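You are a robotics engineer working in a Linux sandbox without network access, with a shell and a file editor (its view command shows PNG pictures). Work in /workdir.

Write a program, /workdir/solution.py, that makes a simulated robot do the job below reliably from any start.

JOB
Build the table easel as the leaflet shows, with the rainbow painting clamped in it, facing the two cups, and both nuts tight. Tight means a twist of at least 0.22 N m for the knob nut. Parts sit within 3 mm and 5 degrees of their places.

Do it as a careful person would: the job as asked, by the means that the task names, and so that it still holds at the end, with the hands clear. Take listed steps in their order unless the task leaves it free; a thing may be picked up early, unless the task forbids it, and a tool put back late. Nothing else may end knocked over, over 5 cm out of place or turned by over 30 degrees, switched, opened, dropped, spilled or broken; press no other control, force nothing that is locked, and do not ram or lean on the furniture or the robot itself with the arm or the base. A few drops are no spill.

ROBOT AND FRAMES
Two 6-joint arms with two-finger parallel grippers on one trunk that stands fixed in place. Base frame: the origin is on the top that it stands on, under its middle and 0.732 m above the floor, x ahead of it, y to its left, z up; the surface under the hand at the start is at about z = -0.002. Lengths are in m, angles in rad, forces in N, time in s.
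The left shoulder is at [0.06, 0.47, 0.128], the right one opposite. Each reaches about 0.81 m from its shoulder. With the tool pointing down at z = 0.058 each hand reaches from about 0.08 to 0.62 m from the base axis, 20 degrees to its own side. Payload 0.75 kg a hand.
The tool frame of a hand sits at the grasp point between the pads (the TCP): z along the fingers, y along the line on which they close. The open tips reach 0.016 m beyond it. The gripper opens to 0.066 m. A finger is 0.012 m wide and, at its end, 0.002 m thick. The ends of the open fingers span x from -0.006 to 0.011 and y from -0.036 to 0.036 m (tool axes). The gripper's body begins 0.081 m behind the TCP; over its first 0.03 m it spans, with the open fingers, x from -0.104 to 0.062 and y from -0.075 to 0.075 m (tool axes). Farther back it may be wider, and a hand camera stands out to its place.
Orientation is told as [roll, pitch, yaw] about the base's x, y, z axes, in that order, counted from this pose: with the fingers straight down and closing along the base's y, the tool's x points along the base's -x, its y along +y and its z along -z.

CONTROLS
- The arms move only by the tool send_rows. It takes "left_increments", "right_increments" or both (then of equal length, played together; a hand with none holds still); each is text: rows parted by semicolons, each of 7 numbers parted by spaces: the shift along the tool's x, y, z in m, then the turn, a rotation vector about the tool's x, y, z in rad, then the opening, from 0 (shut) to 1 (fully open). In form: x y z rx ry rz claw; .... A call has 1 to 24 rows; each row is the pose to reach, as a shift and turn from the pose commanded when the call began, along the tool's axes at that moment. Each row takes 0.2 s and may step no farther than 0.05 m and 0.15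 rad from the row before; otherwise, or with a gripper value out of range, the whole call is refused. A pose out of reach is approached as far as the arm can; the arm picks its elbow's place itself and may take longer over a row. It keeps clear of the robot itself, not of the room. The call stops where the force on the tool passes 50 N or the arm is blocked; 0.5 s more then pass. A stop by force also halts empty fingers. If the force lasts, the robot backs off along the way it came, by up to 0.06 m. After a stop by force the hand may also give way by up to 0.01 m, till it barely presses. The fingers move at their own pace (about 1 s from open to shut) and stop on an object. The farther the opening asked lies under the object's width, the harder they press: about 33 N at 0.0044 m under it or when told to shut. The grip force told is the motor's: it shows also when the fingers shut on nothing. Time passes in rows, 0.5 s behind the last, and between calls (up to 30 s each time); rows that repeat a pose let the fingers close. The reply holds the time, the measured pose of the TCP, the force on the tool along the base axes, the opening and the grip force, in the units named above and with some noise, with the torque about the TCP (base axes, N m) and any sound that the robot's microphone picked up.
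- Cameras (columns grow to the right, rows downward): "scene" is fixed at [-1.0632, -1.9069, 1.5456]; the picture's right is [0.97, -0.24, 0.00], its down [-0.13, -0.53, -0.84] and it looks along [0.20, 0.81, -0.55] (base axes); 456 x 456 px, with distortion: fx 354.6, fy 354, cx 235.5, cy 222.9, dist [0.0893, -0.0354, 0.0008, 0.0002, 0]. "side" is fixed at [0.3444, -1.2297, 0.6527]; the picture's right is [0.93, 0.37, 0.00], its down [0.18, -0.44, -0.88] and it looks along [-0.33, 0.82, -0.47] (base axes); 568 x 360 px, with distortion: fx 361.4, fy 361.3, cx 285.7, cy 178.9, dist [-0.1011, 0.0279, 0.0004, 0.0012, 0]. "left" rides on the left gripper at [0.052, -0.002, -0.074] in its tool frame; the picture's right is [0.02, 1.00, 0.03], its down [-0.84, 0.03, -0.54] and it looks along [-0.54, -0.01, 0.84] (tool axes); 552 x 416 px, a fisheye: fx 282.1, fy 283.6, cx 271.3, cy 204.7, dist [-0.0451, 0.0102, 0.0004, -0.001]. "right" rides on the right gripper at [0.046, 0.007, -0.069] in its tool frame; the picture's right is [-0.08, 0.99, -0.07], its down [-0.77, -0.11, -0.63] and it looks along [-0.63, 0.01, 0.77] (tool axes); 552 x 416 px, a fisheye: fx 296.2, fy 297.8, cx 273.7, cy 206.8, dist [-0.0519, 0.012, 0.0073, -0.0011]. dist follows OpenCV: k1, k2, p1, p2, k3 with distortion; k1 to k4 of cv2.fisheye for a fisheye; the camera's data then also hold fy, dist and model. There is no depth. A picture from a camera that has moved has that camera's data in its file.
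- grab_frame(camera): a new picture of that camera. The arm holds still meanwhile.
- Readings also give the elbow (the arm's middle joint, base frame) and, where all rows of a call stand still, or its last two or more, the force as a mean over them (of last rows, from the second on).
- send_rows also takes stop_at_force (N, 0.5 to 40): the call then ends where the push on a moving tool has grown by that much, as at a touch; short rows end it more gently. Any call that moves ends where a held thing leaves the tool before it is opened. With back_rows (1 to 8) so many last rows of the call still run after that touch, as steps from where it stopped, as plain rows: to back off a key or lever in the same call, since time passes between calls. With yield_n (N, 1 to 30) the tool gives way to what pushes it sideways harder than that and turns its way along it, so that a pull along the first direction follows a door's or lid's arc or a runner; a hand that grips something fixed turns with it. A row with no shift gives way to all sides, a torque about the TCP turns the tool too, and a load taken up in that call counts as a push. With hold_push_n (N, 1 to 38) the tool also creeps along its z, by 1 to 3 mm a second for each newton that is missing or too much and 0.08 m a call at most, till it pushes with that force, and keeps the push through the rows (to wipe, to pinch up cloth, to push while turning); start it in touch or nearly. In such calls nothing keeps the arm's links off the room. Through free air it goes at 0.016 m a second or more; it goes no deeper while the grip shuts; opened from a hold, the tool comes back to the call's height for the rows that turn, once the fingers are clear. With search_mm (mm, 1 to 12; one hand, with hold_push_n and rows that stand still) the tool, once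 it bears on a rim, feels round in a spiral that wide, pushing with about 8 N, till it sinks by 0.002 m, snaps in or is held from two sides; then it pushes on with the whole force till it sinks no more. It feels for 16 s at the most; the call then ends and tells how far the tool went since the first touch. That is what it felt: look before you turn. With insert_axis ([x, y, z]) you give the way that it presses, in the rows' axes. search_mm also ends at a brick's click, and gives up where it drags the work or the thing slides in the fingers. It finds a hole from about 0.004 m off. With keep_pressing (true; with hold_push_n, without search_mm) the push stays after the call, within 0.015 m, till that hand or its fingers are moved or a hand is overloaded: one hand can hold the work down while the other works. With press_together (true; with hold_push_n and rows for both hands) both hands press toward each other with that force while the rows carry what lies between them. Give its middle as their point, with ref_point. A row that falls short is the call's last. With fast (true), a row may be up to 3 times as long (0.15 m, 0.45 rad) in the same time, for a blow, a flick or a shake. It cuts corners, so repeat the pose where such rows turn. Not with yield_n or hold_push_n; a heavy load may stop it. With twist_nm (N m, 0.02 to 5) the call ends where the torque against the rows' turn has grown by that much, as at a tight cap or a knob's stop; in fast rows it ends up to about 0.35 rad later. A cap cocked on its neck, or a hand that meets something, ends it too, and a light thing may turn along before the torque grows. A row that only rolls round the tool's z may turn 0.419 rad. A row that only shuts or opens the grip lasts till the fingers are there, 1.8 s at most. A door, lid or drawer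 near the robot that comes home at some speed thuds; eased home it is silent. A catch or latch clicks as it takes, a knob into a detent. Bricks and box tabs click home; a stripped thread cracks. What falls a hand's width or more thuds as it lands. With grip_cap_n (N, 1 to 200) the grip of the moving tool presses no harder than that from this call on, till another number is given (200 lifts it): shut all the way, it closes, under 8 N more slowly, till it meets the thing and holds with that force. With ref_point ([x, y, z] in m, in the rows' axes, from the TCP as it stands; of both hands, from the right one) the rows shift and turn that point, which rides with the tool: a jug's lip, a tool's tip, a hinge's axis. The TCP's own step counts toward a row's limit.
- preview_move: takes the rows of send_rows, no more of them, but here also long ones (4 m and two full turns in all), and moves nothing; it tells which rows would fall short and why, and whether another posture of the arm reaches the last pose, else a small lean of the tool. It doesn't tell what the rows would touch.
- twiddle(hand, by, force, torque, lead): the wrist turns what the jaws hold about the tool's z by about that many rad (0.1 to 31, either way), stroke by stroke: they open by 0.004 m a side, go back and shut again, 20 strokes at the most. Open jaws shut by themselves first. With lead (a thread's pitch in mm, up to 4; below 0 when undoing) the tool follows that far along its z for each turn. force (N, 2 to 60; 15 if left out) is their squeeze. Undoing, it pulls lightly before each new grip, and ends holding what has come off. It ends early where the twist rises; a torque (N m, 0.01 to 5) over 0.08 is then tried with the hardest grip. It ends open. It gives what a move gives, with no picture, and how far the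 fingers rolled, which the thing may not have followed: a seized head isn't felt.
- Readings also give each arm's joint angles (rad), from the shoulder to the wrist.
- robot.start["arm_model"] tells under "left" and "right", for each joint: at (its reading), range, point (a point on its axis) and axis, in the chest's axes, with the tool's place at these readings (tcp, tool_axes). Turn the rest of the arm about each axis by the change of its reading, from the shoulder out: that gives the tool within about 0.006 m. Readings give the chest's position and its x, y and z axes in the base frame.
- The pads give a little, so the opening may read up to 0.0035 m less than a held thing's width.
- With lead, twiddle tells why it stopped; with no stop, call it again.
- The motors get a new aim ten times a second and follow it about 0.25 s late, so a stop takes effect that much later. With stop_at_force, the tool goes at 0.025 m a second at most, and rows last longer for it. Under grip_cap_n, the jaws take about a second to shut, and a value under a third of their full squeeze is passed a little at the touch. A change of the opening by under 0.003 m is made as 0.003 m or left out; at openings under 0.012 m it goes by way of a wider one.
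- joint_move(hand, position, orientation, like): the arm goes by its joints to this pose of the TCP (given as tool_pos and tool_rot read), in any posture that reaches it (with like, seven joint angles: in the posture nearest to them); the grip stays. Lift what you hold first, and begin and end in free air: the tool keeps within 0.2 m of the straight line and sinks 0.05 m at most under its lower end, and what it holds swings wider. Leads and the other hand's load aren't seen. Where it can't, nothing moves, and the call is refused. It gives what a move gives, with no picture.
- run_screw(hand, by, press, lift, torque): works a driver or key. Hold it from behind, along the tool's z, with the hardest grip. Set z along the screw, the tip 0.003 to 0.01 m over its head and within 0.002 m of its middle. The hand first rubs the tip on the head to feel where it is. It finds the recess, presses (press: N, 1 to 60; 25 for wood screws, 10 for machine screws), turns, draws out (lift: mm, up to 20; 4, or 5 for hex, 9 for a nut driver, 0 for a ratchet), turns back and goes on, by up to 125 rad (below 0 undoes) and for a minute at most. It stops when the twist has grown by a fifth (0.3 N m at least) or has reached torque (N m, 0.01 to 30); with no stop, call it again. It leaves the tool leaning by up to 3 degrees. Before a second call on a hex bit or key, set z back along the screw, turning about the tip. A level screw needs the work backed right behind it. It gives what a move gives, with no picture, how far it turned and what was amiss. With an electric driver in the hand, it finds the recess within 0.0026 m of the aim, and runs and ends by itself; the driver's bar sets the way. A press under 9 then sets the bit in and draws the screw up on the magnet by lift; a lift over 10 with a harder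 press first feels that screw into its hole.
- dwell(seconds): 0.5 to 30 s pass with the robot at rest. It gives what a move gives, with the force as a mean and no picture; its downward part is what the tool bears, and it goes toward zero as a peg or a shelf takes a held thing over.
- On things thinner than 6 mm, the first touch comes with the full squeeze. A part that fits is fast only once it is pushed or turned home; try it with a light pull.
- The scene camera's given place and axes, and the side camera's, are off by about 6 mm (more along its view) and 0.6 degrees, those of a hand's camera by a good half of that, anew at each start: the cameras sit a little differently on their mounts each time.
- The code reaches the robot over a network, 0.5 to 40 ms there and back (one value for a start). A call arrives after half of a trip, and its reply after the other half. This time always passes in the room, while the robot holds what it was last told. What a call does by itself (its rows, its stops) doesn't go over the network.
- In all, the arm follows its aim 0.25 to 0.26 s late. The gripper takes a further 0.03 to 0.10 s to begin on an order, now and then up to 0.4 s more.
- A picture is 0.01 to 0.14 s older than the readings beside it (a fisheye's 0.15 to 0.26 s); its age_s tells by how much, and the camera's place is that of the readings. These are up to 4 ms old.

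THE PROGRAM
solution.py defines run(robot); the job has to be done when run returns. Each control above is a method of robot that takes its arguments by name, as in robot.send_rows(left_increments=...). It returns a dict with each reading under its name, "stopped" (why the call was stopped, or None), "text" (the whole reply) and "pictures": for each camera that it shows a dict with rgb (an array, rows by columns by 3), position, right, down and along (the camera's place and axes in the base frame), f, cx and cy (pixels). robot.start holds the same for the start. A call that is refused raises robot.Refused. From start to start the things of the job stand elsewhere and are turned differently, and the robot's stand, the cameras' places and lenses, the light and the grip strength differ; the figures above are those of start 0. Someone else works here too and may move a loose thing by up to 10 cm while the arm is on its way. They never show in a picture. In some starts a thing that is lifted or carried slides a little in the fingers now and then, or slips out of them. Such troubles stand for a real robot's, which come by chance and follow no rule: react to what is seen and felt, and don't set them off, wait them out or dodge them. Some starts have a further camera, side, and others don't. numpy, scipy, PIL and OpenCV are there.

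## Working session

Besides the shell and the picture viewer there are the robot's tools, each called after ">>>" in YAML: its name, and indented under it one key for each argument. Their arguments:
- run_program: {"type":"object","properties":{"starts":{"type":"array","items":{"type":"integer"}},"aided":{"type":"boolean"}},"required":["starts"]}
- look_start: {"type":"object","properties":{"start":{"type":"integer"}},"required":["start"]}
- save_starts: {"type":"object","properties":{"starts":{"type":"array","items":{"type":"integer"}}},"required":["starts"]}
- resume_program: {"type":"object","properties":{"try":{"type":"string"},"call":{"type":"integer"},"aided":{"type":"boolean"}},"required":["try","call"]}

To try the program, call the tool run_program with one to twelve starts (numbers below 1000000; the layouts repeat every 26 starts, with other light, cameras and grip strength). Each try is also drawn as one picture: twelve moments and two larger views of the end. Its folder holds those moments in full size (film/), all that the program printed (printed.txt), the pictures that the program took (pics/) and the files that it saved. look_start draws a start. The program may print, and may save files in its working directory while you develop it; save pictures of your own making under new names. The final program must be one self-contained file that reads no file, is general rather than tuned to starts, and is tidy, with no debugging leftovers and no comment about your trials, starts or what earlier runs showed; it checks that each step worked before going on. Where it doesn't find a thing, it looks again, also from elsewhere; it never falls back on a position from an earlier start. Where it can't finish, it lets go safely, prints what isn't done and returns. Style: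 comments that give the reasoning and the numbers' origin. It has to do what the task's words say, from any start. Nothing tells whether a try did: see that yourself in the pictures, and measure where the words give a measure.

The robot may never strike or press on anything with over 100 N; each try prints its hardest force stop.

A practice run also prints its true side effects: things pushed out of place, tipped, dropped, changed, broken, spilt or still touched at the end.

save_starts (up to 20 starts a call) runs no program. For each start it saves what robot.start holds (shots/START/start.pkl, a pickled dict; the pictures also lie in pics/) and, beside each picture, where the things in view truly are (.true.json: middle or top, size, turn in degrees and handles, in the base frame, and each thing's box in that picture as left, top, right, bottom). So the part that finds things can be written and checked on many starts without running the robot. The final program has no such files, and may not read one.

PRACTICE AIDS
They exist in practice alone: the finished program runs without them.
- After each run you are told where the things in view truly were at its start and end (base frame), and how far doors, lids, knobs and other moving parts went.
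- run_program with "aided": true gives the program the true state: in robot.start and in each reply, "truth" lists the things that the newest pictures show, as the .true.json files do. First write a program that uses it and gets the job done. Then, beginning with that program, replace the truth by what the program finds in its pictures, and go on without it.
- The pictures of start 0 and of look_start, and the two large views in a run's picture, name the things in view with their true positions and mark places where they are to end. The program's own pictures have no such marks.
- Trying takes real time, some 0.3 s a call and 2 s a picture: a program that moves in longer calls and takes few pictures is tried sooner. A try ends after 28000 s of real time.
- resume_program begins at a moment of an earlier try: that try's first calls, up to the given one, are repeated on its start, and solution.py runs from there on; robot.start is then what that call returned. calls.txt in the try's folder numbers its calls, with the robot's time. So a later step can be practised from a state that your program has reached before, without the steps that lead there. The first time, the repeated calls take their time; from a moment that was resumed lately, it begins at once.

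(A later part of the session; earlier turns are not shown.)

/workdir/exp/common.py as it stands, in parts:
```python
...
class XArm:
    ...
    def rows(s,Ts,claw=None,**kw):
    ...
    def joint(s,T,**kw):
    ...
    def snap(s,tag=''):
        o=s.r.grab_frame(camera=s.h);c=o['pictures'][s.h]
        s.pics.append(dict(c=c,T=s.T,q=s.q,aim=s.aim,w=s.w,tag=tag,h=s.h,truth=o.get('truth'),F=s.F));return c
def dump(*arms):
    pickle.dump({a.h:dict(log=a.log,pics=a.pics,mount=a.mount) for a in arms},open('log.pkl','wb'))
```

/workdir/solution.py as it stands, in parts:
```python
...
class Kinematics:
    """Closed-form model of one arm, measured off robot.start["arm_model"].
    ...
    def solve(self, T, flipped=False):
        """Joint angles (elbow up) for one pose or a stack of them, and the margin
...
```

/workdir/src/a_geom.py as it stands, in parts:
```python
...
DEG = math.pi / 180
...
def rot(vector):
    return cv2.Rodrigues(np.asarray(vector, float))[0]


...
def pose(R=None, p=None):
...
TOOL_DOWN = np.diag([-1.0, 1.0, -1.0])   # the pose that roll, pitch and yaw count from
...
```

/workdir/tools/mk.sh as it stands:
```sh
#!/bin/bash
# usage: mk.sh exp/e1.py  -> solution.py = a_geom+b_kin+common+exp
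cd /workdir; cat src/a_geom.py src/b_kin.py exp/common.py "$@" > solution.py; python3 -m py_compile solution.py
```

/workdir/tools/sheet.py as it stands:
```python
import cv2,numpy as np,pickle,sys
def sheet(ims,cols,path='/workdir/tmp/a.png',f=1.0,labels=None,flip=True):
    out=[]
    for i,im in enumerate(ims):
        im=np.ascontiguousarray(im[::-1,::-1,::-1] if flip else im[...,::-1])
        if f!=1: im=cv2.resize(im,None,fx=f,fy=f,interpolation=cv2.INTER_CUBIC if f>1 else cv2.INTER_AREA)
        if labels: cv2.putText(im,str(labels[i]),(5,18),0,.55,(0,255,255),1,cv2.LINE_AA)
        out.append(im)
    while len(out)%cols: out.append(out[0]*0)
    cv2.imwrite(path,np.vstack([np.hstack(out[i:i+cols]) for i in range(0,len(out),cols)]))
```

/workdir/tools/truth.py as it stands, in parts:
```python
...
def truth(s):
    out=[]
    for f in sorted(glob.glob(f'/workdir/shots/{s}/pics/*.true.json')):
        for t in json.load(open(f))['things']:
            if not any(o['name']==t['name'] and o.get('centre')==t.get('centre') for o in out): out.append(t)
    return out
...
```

View /workdir/tmp/a.png

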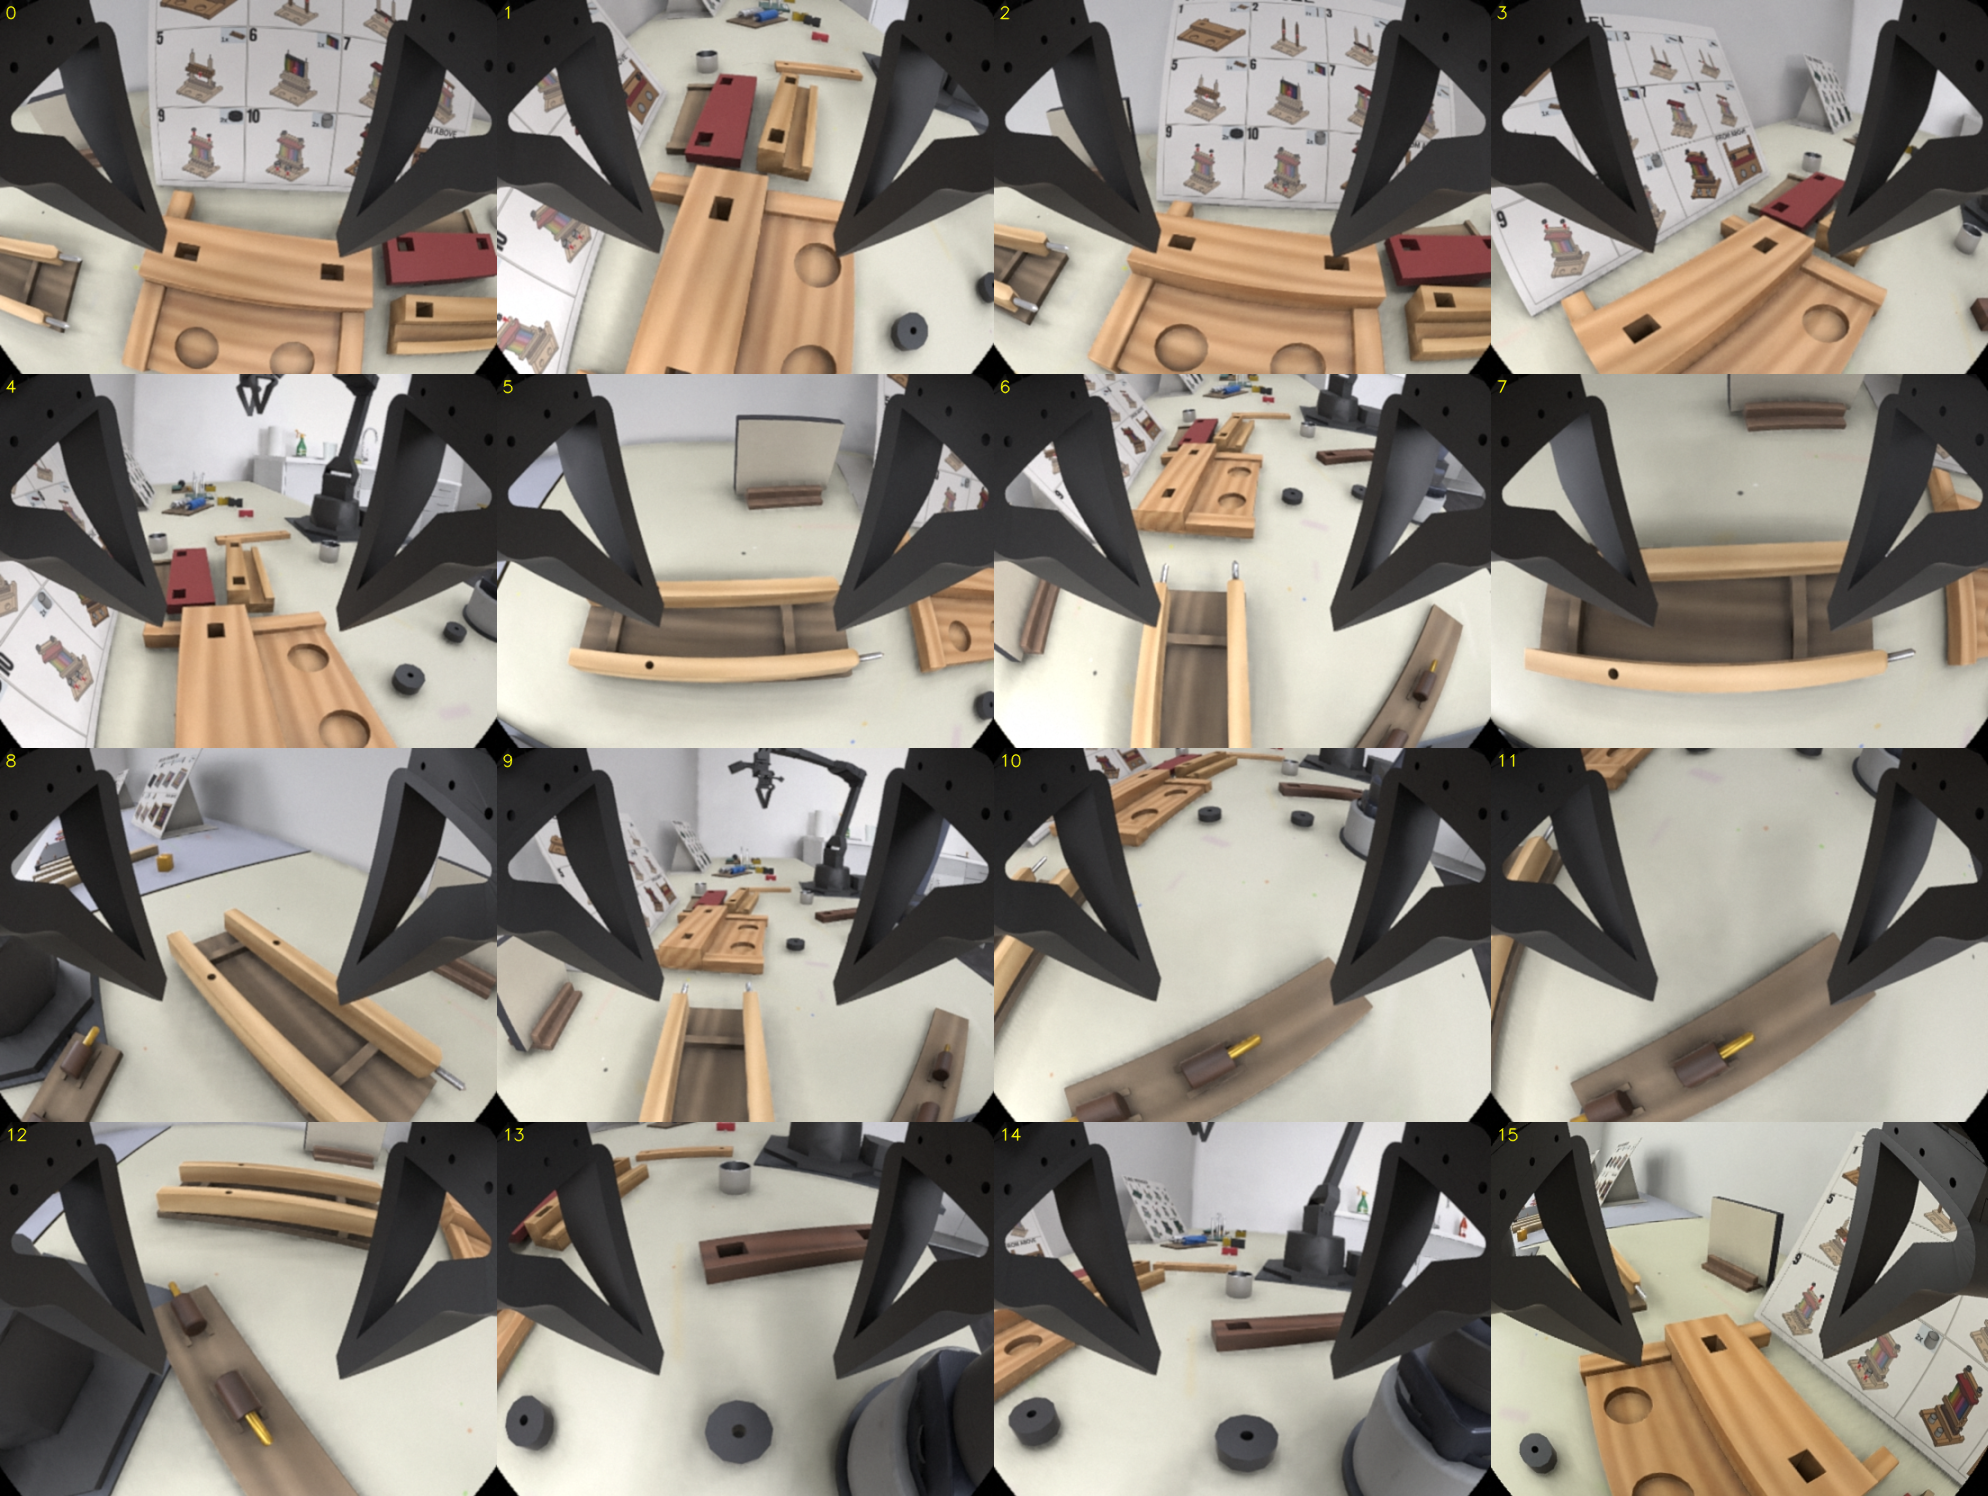

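View /workdir/tmp/b.png

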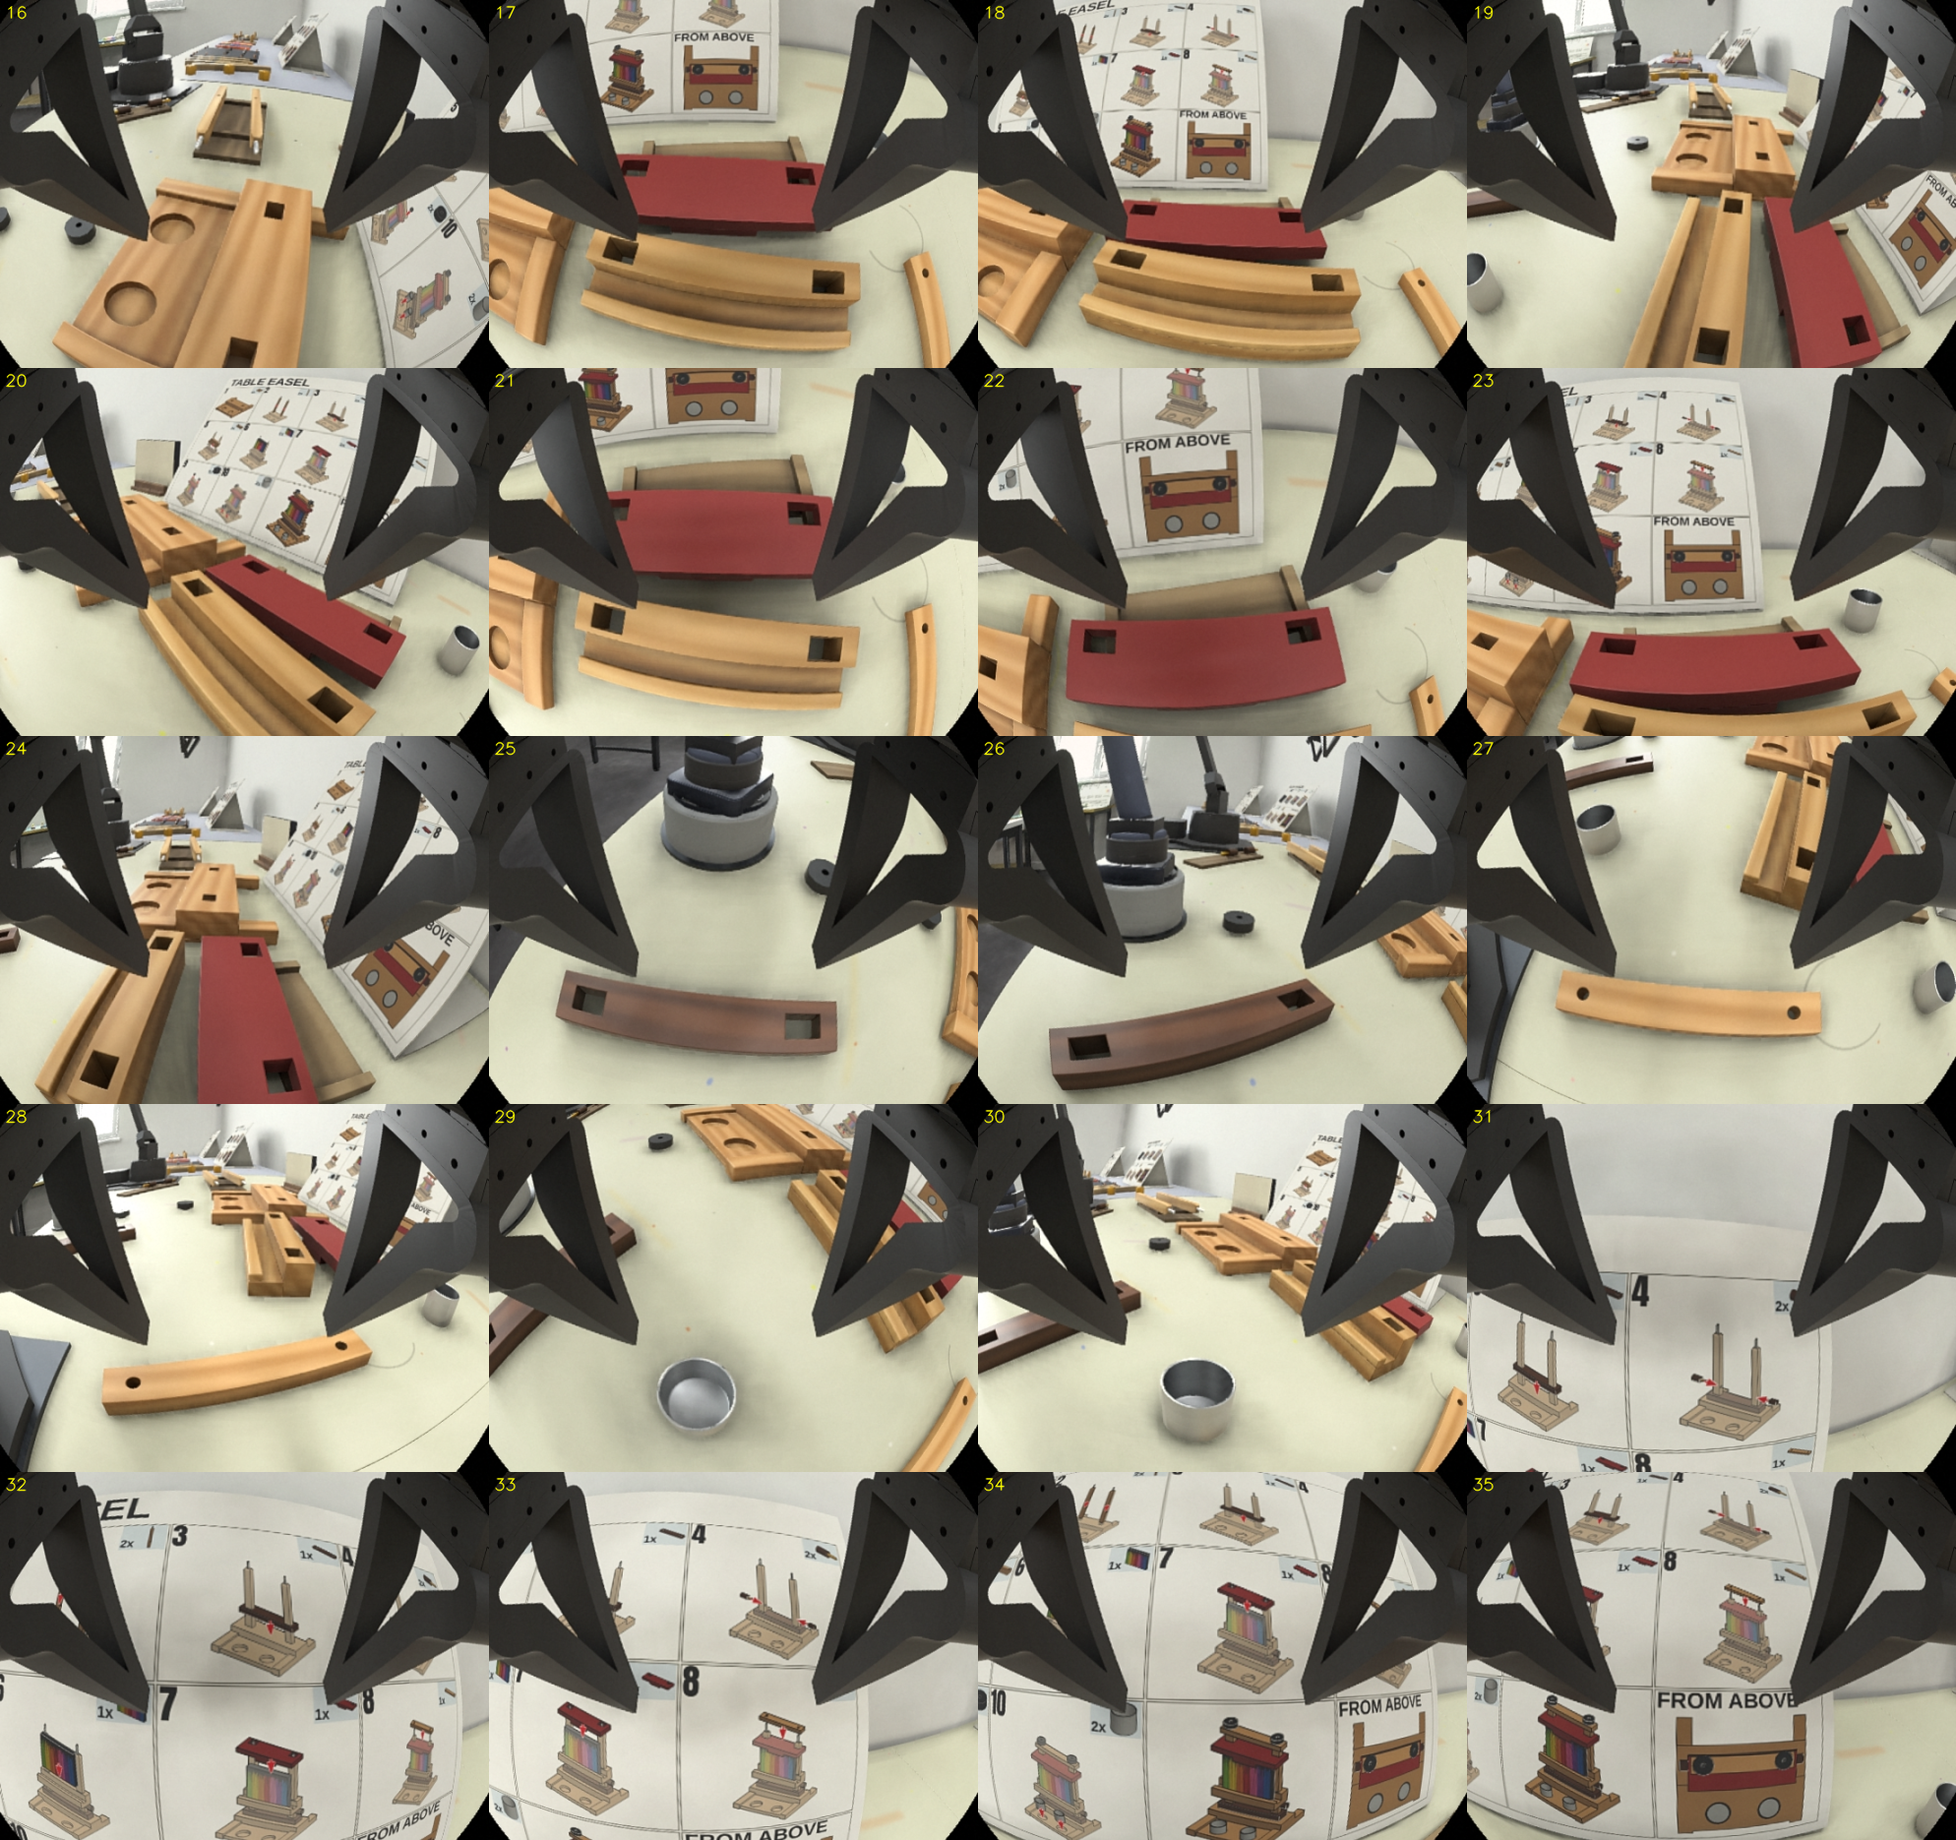

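```bash
cd /workdir/tools; python3 -c "
import sys;sys.path.insert(0,'..')
from sheet import *
from solution import *
np.set_printoptions(precision=1,suppress=True,linewidth=200)
d=pickle.load(open('../runs/006_start4/log.pkl','rb'))
st=pickle.load(open('../shots/4/start.pkl','rb'));k=Kinematics(st['arm_model']['right'],np.array([0,0,.128]))
lg=d['right']['log'];i=[j for j,l in enumerate(lg) if l=='steps'][0]
p0=lg[i-1]['aim'][:3,3]
for l in lg[i+1:]: print((l['aim'][:3,3]-p0)*1e3,(l['T'][:3,3]-p0)*1e3,(k.solve(l['T'])[0]-k.solve(l['aim'])[0])*1e3,l['F'])
ims=[]
for s in (0,4,5,3,7,9,10,11):
  st=pickle.load(open(f'../shots/{s}/start.pkl','rb'));c=st['pictures'].get('side',st['pictures']['scene'])
  v=np.array([.2,0,.15])-c['position'];z=v@c['along'];u=int(c['cx']+c['f']*v@c['right']/z);w=int(c['cy']+c['f']*v@c['down']/z);r=int(c['f']*.55/z)
  ims.append(cv2.resize(cv2.getRectSubPix(c['rgb'],(2*r,2*r),(u,w)),(450,450),interpolation=cv2.INTER_CUBIC))
sheet(ims,4,flip=False)
"
```

```text
[1.5 0.  0. ] [ 1.5  0.4 -0.5] [-0.7 -0.8  2.7  2.7 -4.9  6. ] [1.3 2.6 1.3]
[3. 0. 0.] [ 1.6  0.4 -0.5] [ 2.5 -3.4  5.8  2.  -4.6  6.3] [ 1.9  2.8 -0.1]
[4.5 0.  0. ] [ 1.5  0.4 -0.5] [ 5.4 -7.4 10.7  2.7 -6.3  5.1] [-1.7 -0.8 -0.5]
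[6. 0. 0.] [ 1.8 -0.1 -0.3] [  6.9 -11.3  14.8   2.7  -6.4   6.7] [-3.6 -3.4 -2.4]
[7.5 0.  0. ] [ 4.1 -0.9  0.6] [  4.2 -13.2  14.1   1.9  -5.9   4. ] [-4.2 -3.6 -1.7]
[9. 0. 0.] [ 5.9 -0.3 -0.3] [ 4.2 -9.5 12.6  2.7 -6.1  4. ] [-4.4 -4.5 -1.9]
[10.5  0.   0. ] [ 7.2 -1.   0.3] [  3.3 -11.8  13.5   2.7  -4.6   1. ] [-4.6 -3.3 -2.4]
[12.  0.  0.] [ 8.5 -0.5 -0.1] [  4.6 -10.9  13.8   2.7  -5.8   4.3] [-3.5 -3.3 -2.8]
[13.5  0.   0. ] [10.1 -0.8 -0.3] [  3.8 -11.4  15.1   2.7  -6.6   3.5] [-4.3 -3.7 -2.9]
[15.  0.  0.] [11.4 -0.3  0.7] [  5.1 -11.   11.2   2.7  -3.2   2.8] [-4.4 -3.6 -2.3]
[13.5  0.   0. ] [11.8 -0.7  0.6] [ 0.6 -7.6  7.4  2.7 -2.7  0.3] [-2.7 -2.2 -1.8]
[12.  0.  0.] [11.8 -0.7  0.6] [-2.4 -4.2  3.2  2.7 -1.9 -2.6] [-0.7 -0.9  0.6]
[10.5  0.   0. ] [11.9 -0.6  0.6] [-5.4 -0.4 -1.5  2.7 -1.  -5.6] [1.7 1.7 1.5]
[9. 0. 0.] [11.9 -0.6 -0.7] [-8.4  3.3 -1.8  2.7 -4.5 -8.6] [3.3 2.3 1.5]
[7.5 0.  0. ] [10.1 -0.6 -2.1] [-7.9  4.9  1.   2.8 -6.  -8.1] [4.  3.5 1.4]
[6. 0. 0.] [ 9.2 -0.1 -2.7] [-8.6  8.1 -0.8  3.6 -6.6 -8.9] [4.2 5.1 0.9]
[4.5 0.  0. ] [ 7.9 -0.4 -2.1] [-9.2  7.1 -1.7  2.8 -5.6 -9.4] [5.2 3.9 2.2]
[3. 0. 0.] [ 6.8  0.  -2.5] [-8.9 10.5 -4.4  2.2 -4.  -9.1] [4.7 3.4 1.7]
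[1.5 0.  0. ] [ 4.9 -0.4 -1.7] [-9.2  6.9 -2.7  2.8 -4.3 -9.5] [4.7 4.5 1.7]
[0. 0. 0.] [ 3.6 -0.6 -1.6] [-9.7  8.2 -4.6  2.2 -1.6 -9.9] [4.7 3.3 1.5]
[0.  1.5 0. ] [ 2.4  0.2 -1.9] [-8.6  4.   1.6  2.2 -3.5 -8.8] [3.1 2.2 0.1]
[0. 3. 0.] [ 2.   1.  -1.9] [-9.   1.3  4.7  2.2 -4.1 -9.2] [2.1 0.9 0.5]
[0.  4.5 0. ] [ 0.8  1.4 -1.9] [-8.5 -4.  11.2  2.3 -5.2 -8.7] [-0.6 -1.4 -0.3]
[0. 6. 0.] [ 0.7  3.  -1. ] [-8.4 -5.7 10.3  2.8 -4.8 -8.7] [-3.1 -3.4 -2.7]
[0.  7.5 0. ] [ 0.1  4.  -0.1] [ -8.3 -10.9  13.7   3.3  -6.5  -8.6] [-3.3 -3.9 -2.7]
[0. 9. 0.] [-0.1  5.3 -0.2] [ -8.2 -11.8  15.2   3.3  -7.1  -8.5] [-2.9 -4.6 -2. ]
[ 0.  10.5  0. ] [ 0.4  6.4 -0.3] [ -9.5 -11.2  14.8   2.6  -6.6  -9.8] [-2.3 -4.5 -3.6]
[ 0. 12.  0.] [-0.2  8.7  0.5] [ -6.8 -10.8  11.7   2.6  -3.9  -7.1] [-2.4 -3.6 -2.7]
[ 0.  13.5  0. ] [-0.3  9.5  0.4] [ -7.8 -12.8  14.5   2.6  -4.7  -8. ] [-2.9 -4.9 -2.4]
[ 0. 15.  0.] [ 0.3 11.1  0.4] [ -8.3 -12.6  14.3   1.7  -6.8  -8.5] [-3.  -5.1 -2.6]
[ 0.  13.5  0. ] [ 0.  11.5  0.4] [-4.4 -8.5  9.2  1.7 -5.8 -4.6] [-0.3 -1.3 -0.6]
[ 0. 12.  0.] [ 0.1 11.5  0.4] [-2.  -4.5  4.2  1.7 -4.8 -2.2] [ 0.5 -0.1 -0.3]
[ 0.  10.5  0. ] [ 0.1 11.5  0.4] [ 0.6 -0.8 -0.4  1.7 -3.9  0.5] [3.  2.8 2.2]
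[0. 9. 0.] [-0.5 10.6 -2. ] [ 2.3  3.4  2.5  2.8 -6.1  2.1] [2.8 4.8 2.5]
[0.  7.5 0. ] [-0.6 10.6 -2.1] [ 5.2  6.9 -1.5  2.8 -5.6  4.9] [4.1 4.8 0.9]
[0. 6. 0.] [-0.3  8.6 -2.5] [ 4.   7.9 -1.3  2.3 -4.6  3.8] [3.6 5.9 1. ]
[0.  4.5 0. ] [-0.4  7.4 -2.5] [ 4.8  8.4 -1.9  2.3 -4.5  2.6] [4.5 5.2 2. ]
[0. 3. 0.] [-1.2  6.  -2.6] [ 6.7  6.9  0.3  2.3 -5.2  4.4] [3.7 5.6 1.1]
[0.  1.5 0. ] [-0.8  4.7 -3. ] [ 6.2  8.4 -0.2  2.3 -6.3  6. ] [3.7 5.3 1.4]
[0. 0. 0.] [-0.5  2.7 -2. ] [ 4.4  6.1 -0.6  2.8 -5.6  4.1] [3.2 6.1 1.3]
[0.  0.  1.5] [-0.2  1.9 -1.6] [ 2.3  5.1  4.3  2.8 -9.5  2.1] [3.3 5.6 1.5]
[0. 0. 3.] [-1.   1.3 -1.4] [ 3.1  5.5  8.1  2.4 -8.8  2.9] [ 2.3  4.3 -0.5]
[0.  0.  4.5] [-1.7  0.  -0.9] [ 2.4  5.2 11.8  2.1 -5.8  2.1] [-0.1  1.7 -2.9]
[0. 0. 6.] [-1.9 -0.2 -0.6] [ 1.6  5.4 15.6  3.6 -8.5  1.2] [-0.8  0.6 -3.4]
[0.  0.  7.5] [-1.4  0.2  1.6] [ 2.1  6.3 12.2  2.1 -7.2  1.9] [-0.8  0.2 -2.7]
[0. 0. 9.] [-1.3  0.4  3.5] [ 1.5  5.8 11.4  3.4 -7.5  1.3] [-0.6 -0.3 -3. ]
[ 0.   0.  10.5] [-1.4  0.1  4.1] [ 1.1  6.9 13.1  3.6 -7.5  0.8] [-0.4  0.9 -2. ]
[ 0.  0. 12.] [-1.1  0.2  5.8] [ 0.7  7.6 11.5  3.6 -6.6  0.4] [-0.6  0.3 -1.9]
[ 0.   0.  13.5] [-1.3  0.1  7.1] [ 0.9  6.9 13.1  3.6 -7.4  0.6] [-0.3  0.1 -3.3]
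[ 0.  0. 15.] [-1.2  0.2  8.4] [ 0.9  7.3 13.3  3.6 -8.   0.6] [ 0.  -1.  -3.2]
[ 0.   0.  13.5] [-1.2  0.2  8.5] [ 0.9  7.1  8.2  3.6 -2.7  0.6] [0.8 2.4 0.1]
[ 0.  0. 12.] [-0.3  1.1  8.3] [ 1.3  5.9  5.2  2.4 -6.3  1.2] [3.5 3.6 1.6]
[ 0.   0.  10.5] [0.2 1.6 8.3] [ 1.3  6.1 -0.1  2.2 -4.1  1.1] [4.6 5.1 1.7]
[0. 0. 9.] [0.  1.4 7.2] [ 1.3  5.1 -0.2  2.2 -2.9  1.2] [4.6 4.7 2.2]
[0.  0.  7.5] [-0.2  1.5  5.6] [ 1.9  5.   0.3  2.3 -3.3  1.8] [4.7 4.4 1.8]
[0. 0. 6.] [-0.3  1.2  3.9] [ 1.6  4.1  2.   2.3 -4.2  1.4] [4.8 5.5 2.6]
[0.  0.  4.5] [-0.4  1.1  2.1] [ 1.6  3.8  3.5  2.3 -5.2  1.4] [2.7 5.9 1.7]
[0. 0. 3.] [-0.4  1.2  2.3] [ 1.5  2.2 -0.3  2.8 -2.1  1.2] [3.2 5.  1.8]
[0.  0.  1.5] [-0.9  0.7 -1. ] [ 1.9  1.8  6.2  2.3 -6.   1.7] [2.9 5.  1.7]
[0. 0. 0.] [-0.4  0.8 -1.6] [ 0.7  1.5  3.6  2.8 -5.2  0.5] [2.5 4.3 1.9]
```

View /workdir/tmp/a.png

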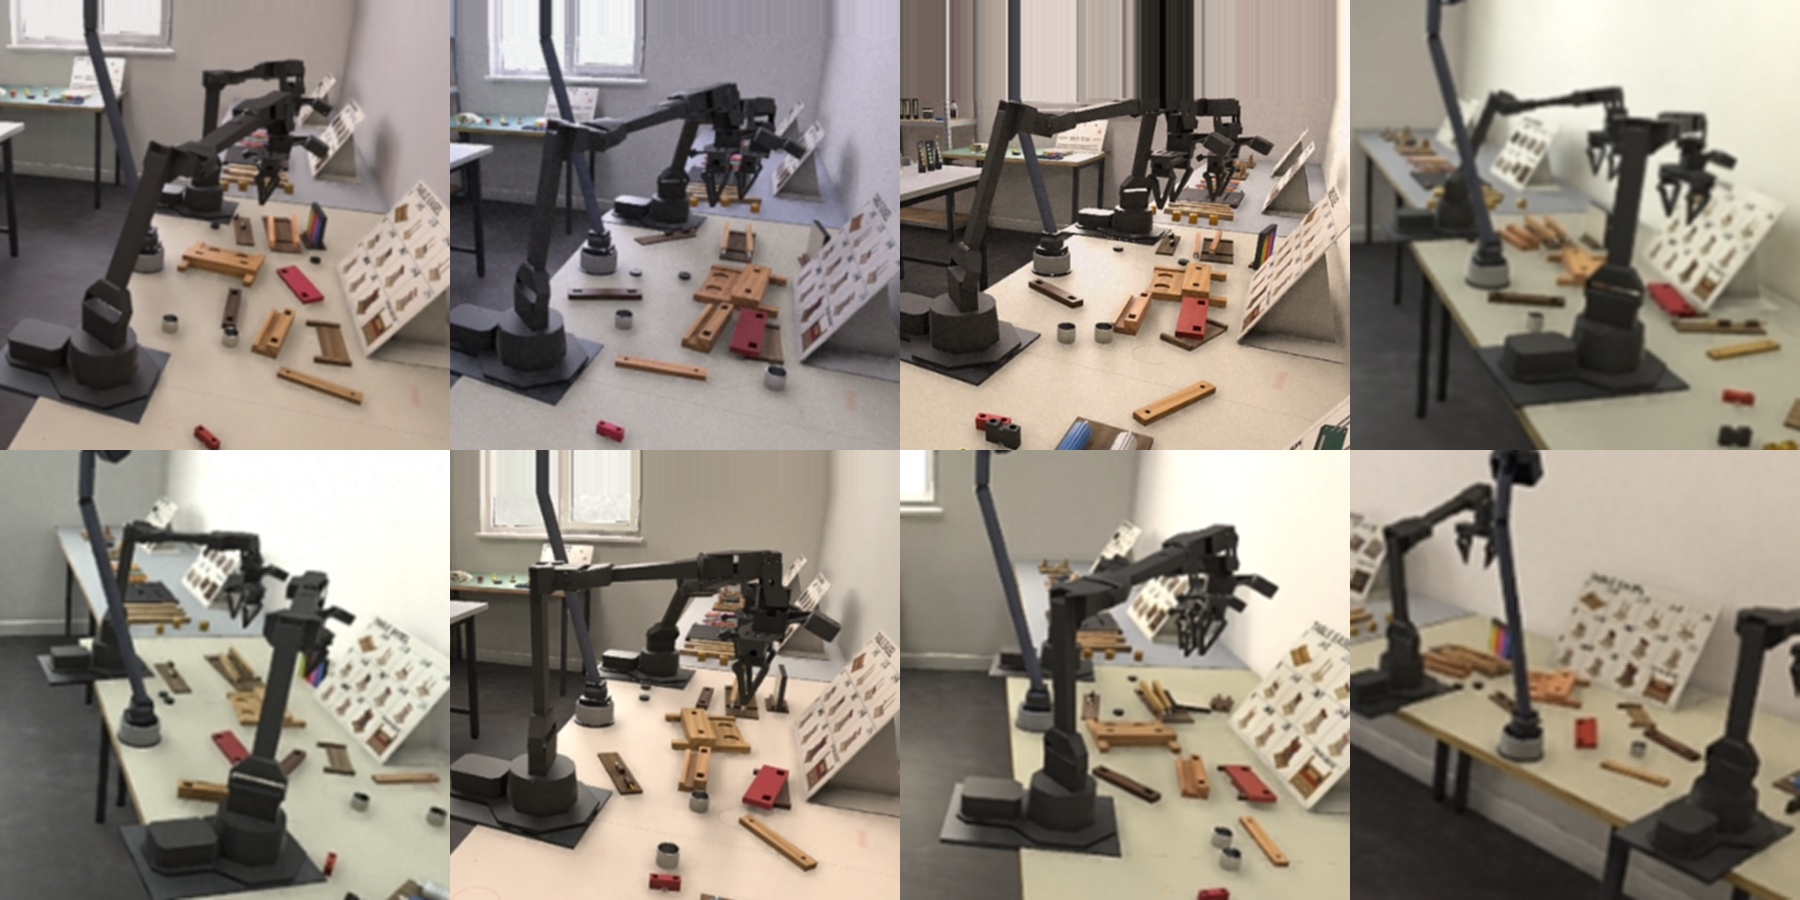

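```bash
cd /workdir/tools
python3 -c "
from sheet import *
from truth import *
import collections
d=pickle.load(open('../runs/006_start4/log.pkl','rb'))
P=d['left']['pics']+d['right']['pics']
def crop(i,u,v,r): 
    im=np.ascontiguousarray(P[i]['c']['rgb'][::-1,::-1]);return cv2.resize(cv2.getRectSubPix(im,(2*r,2*r),(u/.9,v/.9)),(480,480),interpolation=cv2.INTER_CUBIC)
sheet([crop(8,435,320,45),crop(8,205,205,55),crop(28,285,160,50),crop(30,385,235,60),crop(11,225,310,55),crop(13,242,310,50),crop(25,320,295,45),crop(16,270,220,70),crop(35,275,290,85),crop(35,105,285,75),crop(17,170,225,70),crop(24,200,190,70)],4,flip=False)
S=collections.defaultdict(list)
for s in range(26):
    T=truth(s);ref=sum(sum(next(t for t in T if t['name']==n)['size']) for n in ('easel base','upright','ledge','foot rail','head rail','rainbow painting'))
    for t in T:S[t['name']].append(np.array(t['size'])/ref)
k=200/np.mean(S['easel base'],0)[0]
for n,v in S.items():print(n,(np.mean(v,0)*k).round(2),(np.std(v,0)*k).round(2))
"
```

```text
easel base [200.   182.04  36.05] [0.25 0.29 0.26]
upright [ 20.02  13.97 253.94] [0.25 0.29 0.37]
ledge peg [16.02 16.02 43.01] [0.28 0.28 0.31]
foot rail [167.99  31.94  16.02] [0.23 0.26 0.27]
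ledge [167.99  53.9   31.94] [0.23 0.26 0.26]
rainbow painting [126.97  16.02 101.9 ] [0.32 0.27 0.33]
clamp bar [167.99  53.9   22.  ] [0.23 0.26 0.26]
head rail [159.8   26.04  11.99] [0.29 0.29 0.32]
steel cup [36.05 36.05 29.99] [0.26 0.26 0.28]
knob nut [30.96 30.96 13.98] [0.28 0.28 0.29]
peg board [205.08  51.33  10.79] [15.36  3.76  0.67]
upright board [263.55  92.4   16.31] [15.7   4.34  0.99]
clamp rest [139.9   70.1   12.04] [8.13 4.12 0.92]
leaflet [419.02 192.19 264.79] [20.6   9.36 13.09]
slotted block [99.84 60.   20.17] [0.36 0.2  0.19]
top block [13.82 46.38 19.74] [0. 0. 0.]
top roller [ 31.11  31.11 131.68] [0. 0. 0.]
drive roller [ 27.99  27.99 139.97] [0. 0. 0.]
```

View /workdir/tmp/a.png

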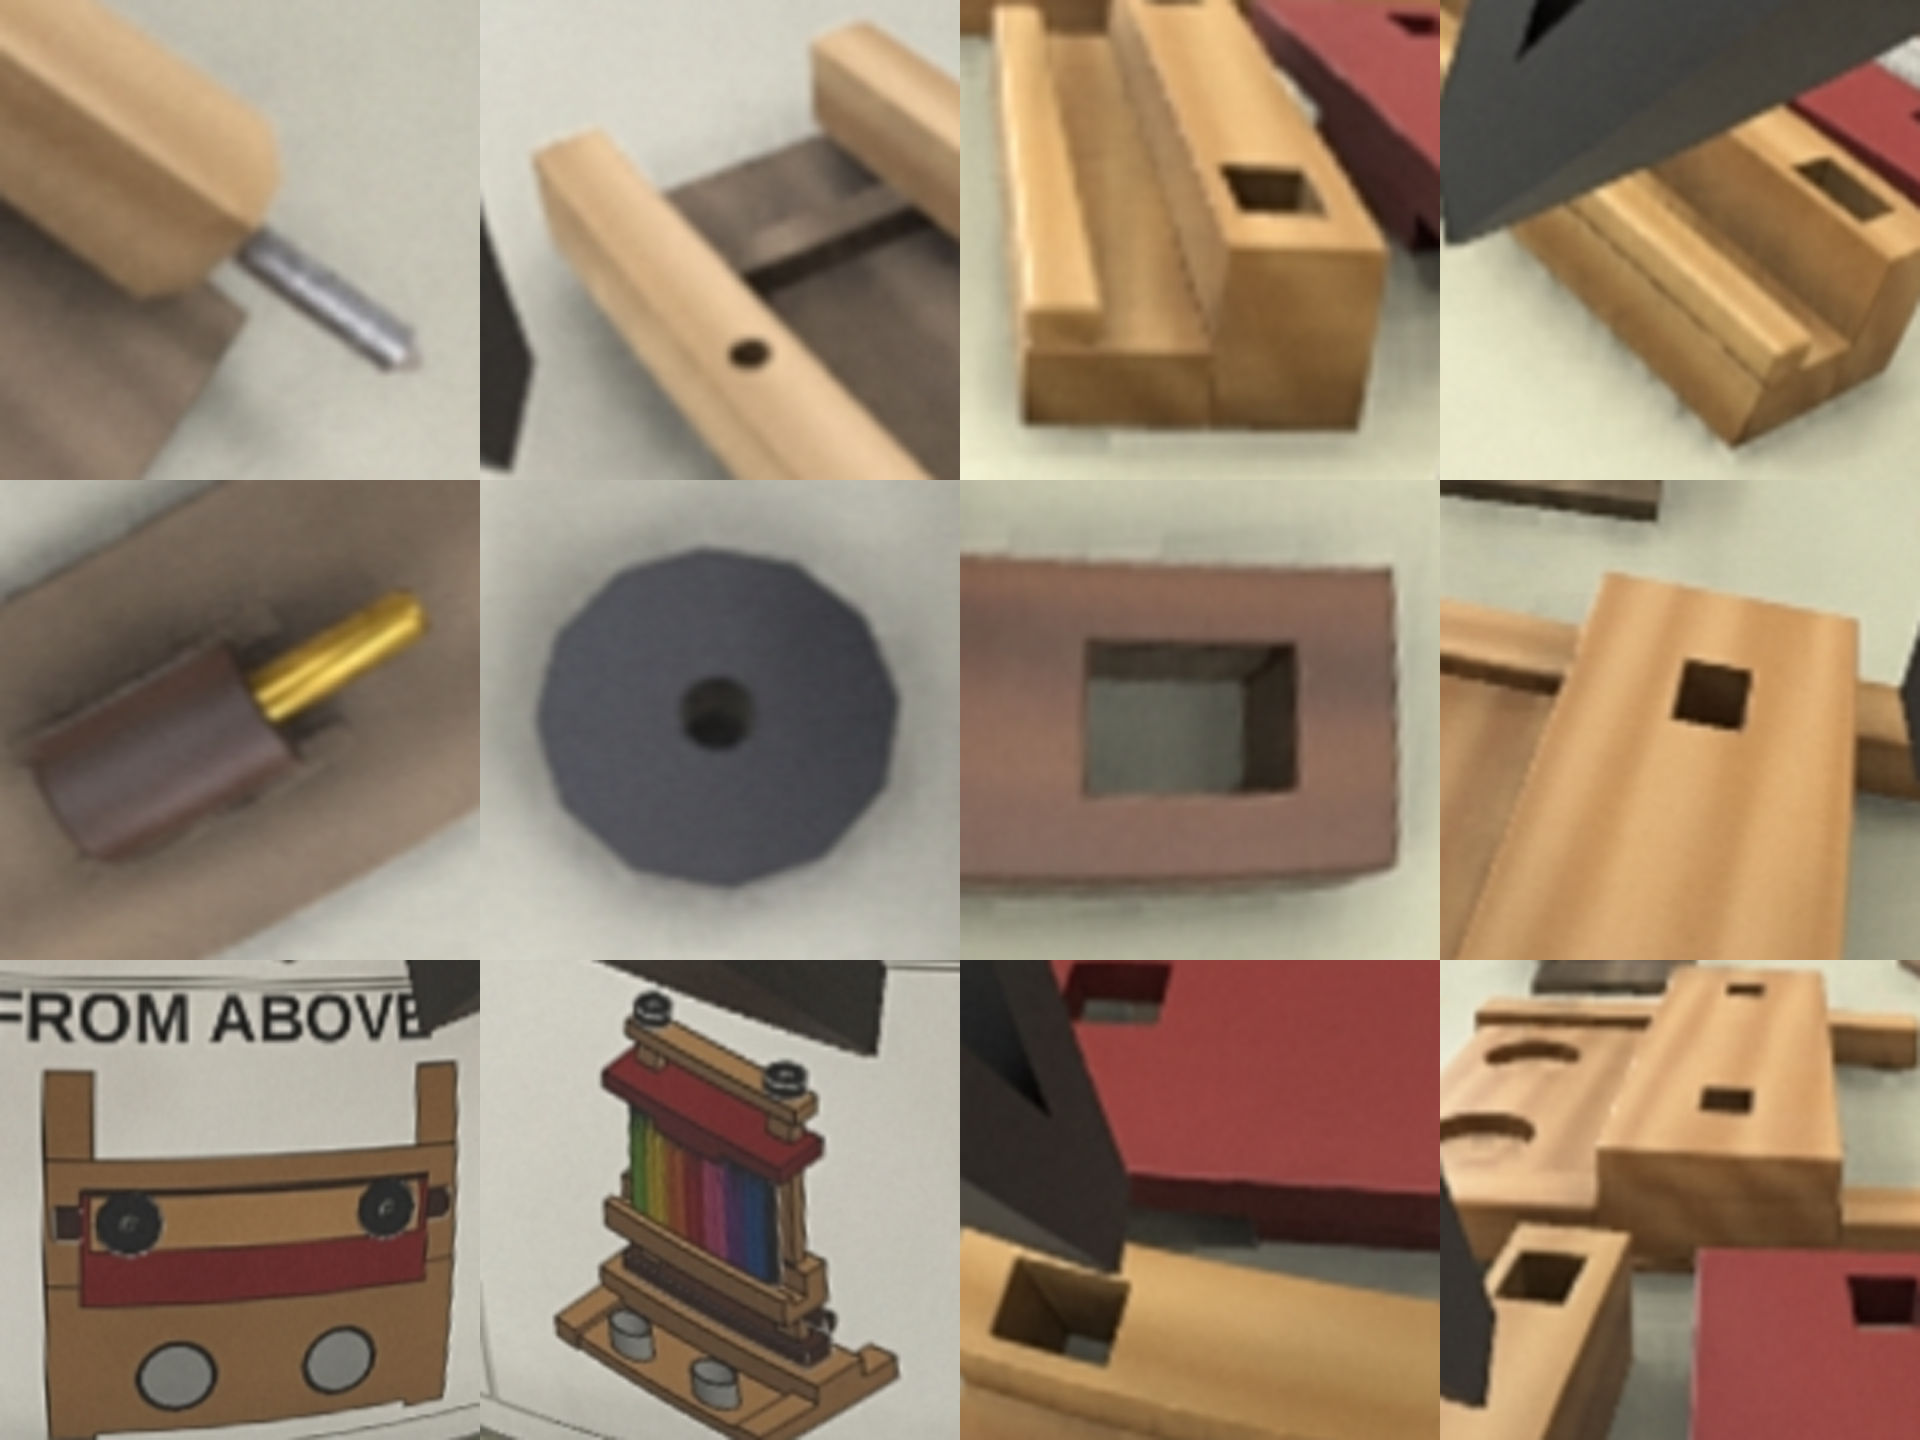

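```bash
cd /workdir
cat > exp/e2.py <<'E'

def run(robot):
    L,R=XArm(robot,'left'),XArm(robot,'right')
    def sp(a,hd,r=.27,z=.29,tilt=-8):
        y=hd*DEG*(1 if a is R else -1)
        return pose(rot(y*Z)@rot(-tilt*DEG*Y)@TOOL_DOWN,np.r_[(a.k.shoulder+rot(y*Z)@X*r)[:2],z])
    try:
        for a in (L,R): a.joint(sp(a,-22))
        for a in (L,R):
            for hd in (-22,8,38,66,94):
                if hd!=-22: a.joint(sp(a,hd))
                a.snap('survey')
            a.joint(sp(a,50,.40,.24,0));a.snap('near')
            a.joint(sp(a,20,.33,.2,15),claw=.4);a.snap('half')
            a.joint(sp(a,0,.25,.25,25),claw=0);a.rows([a.aim]*3);a.snap('shut')
    finally: dump(L,R)
E
tools/mk.sh exp/e2.py
```

```text
(no output)
```

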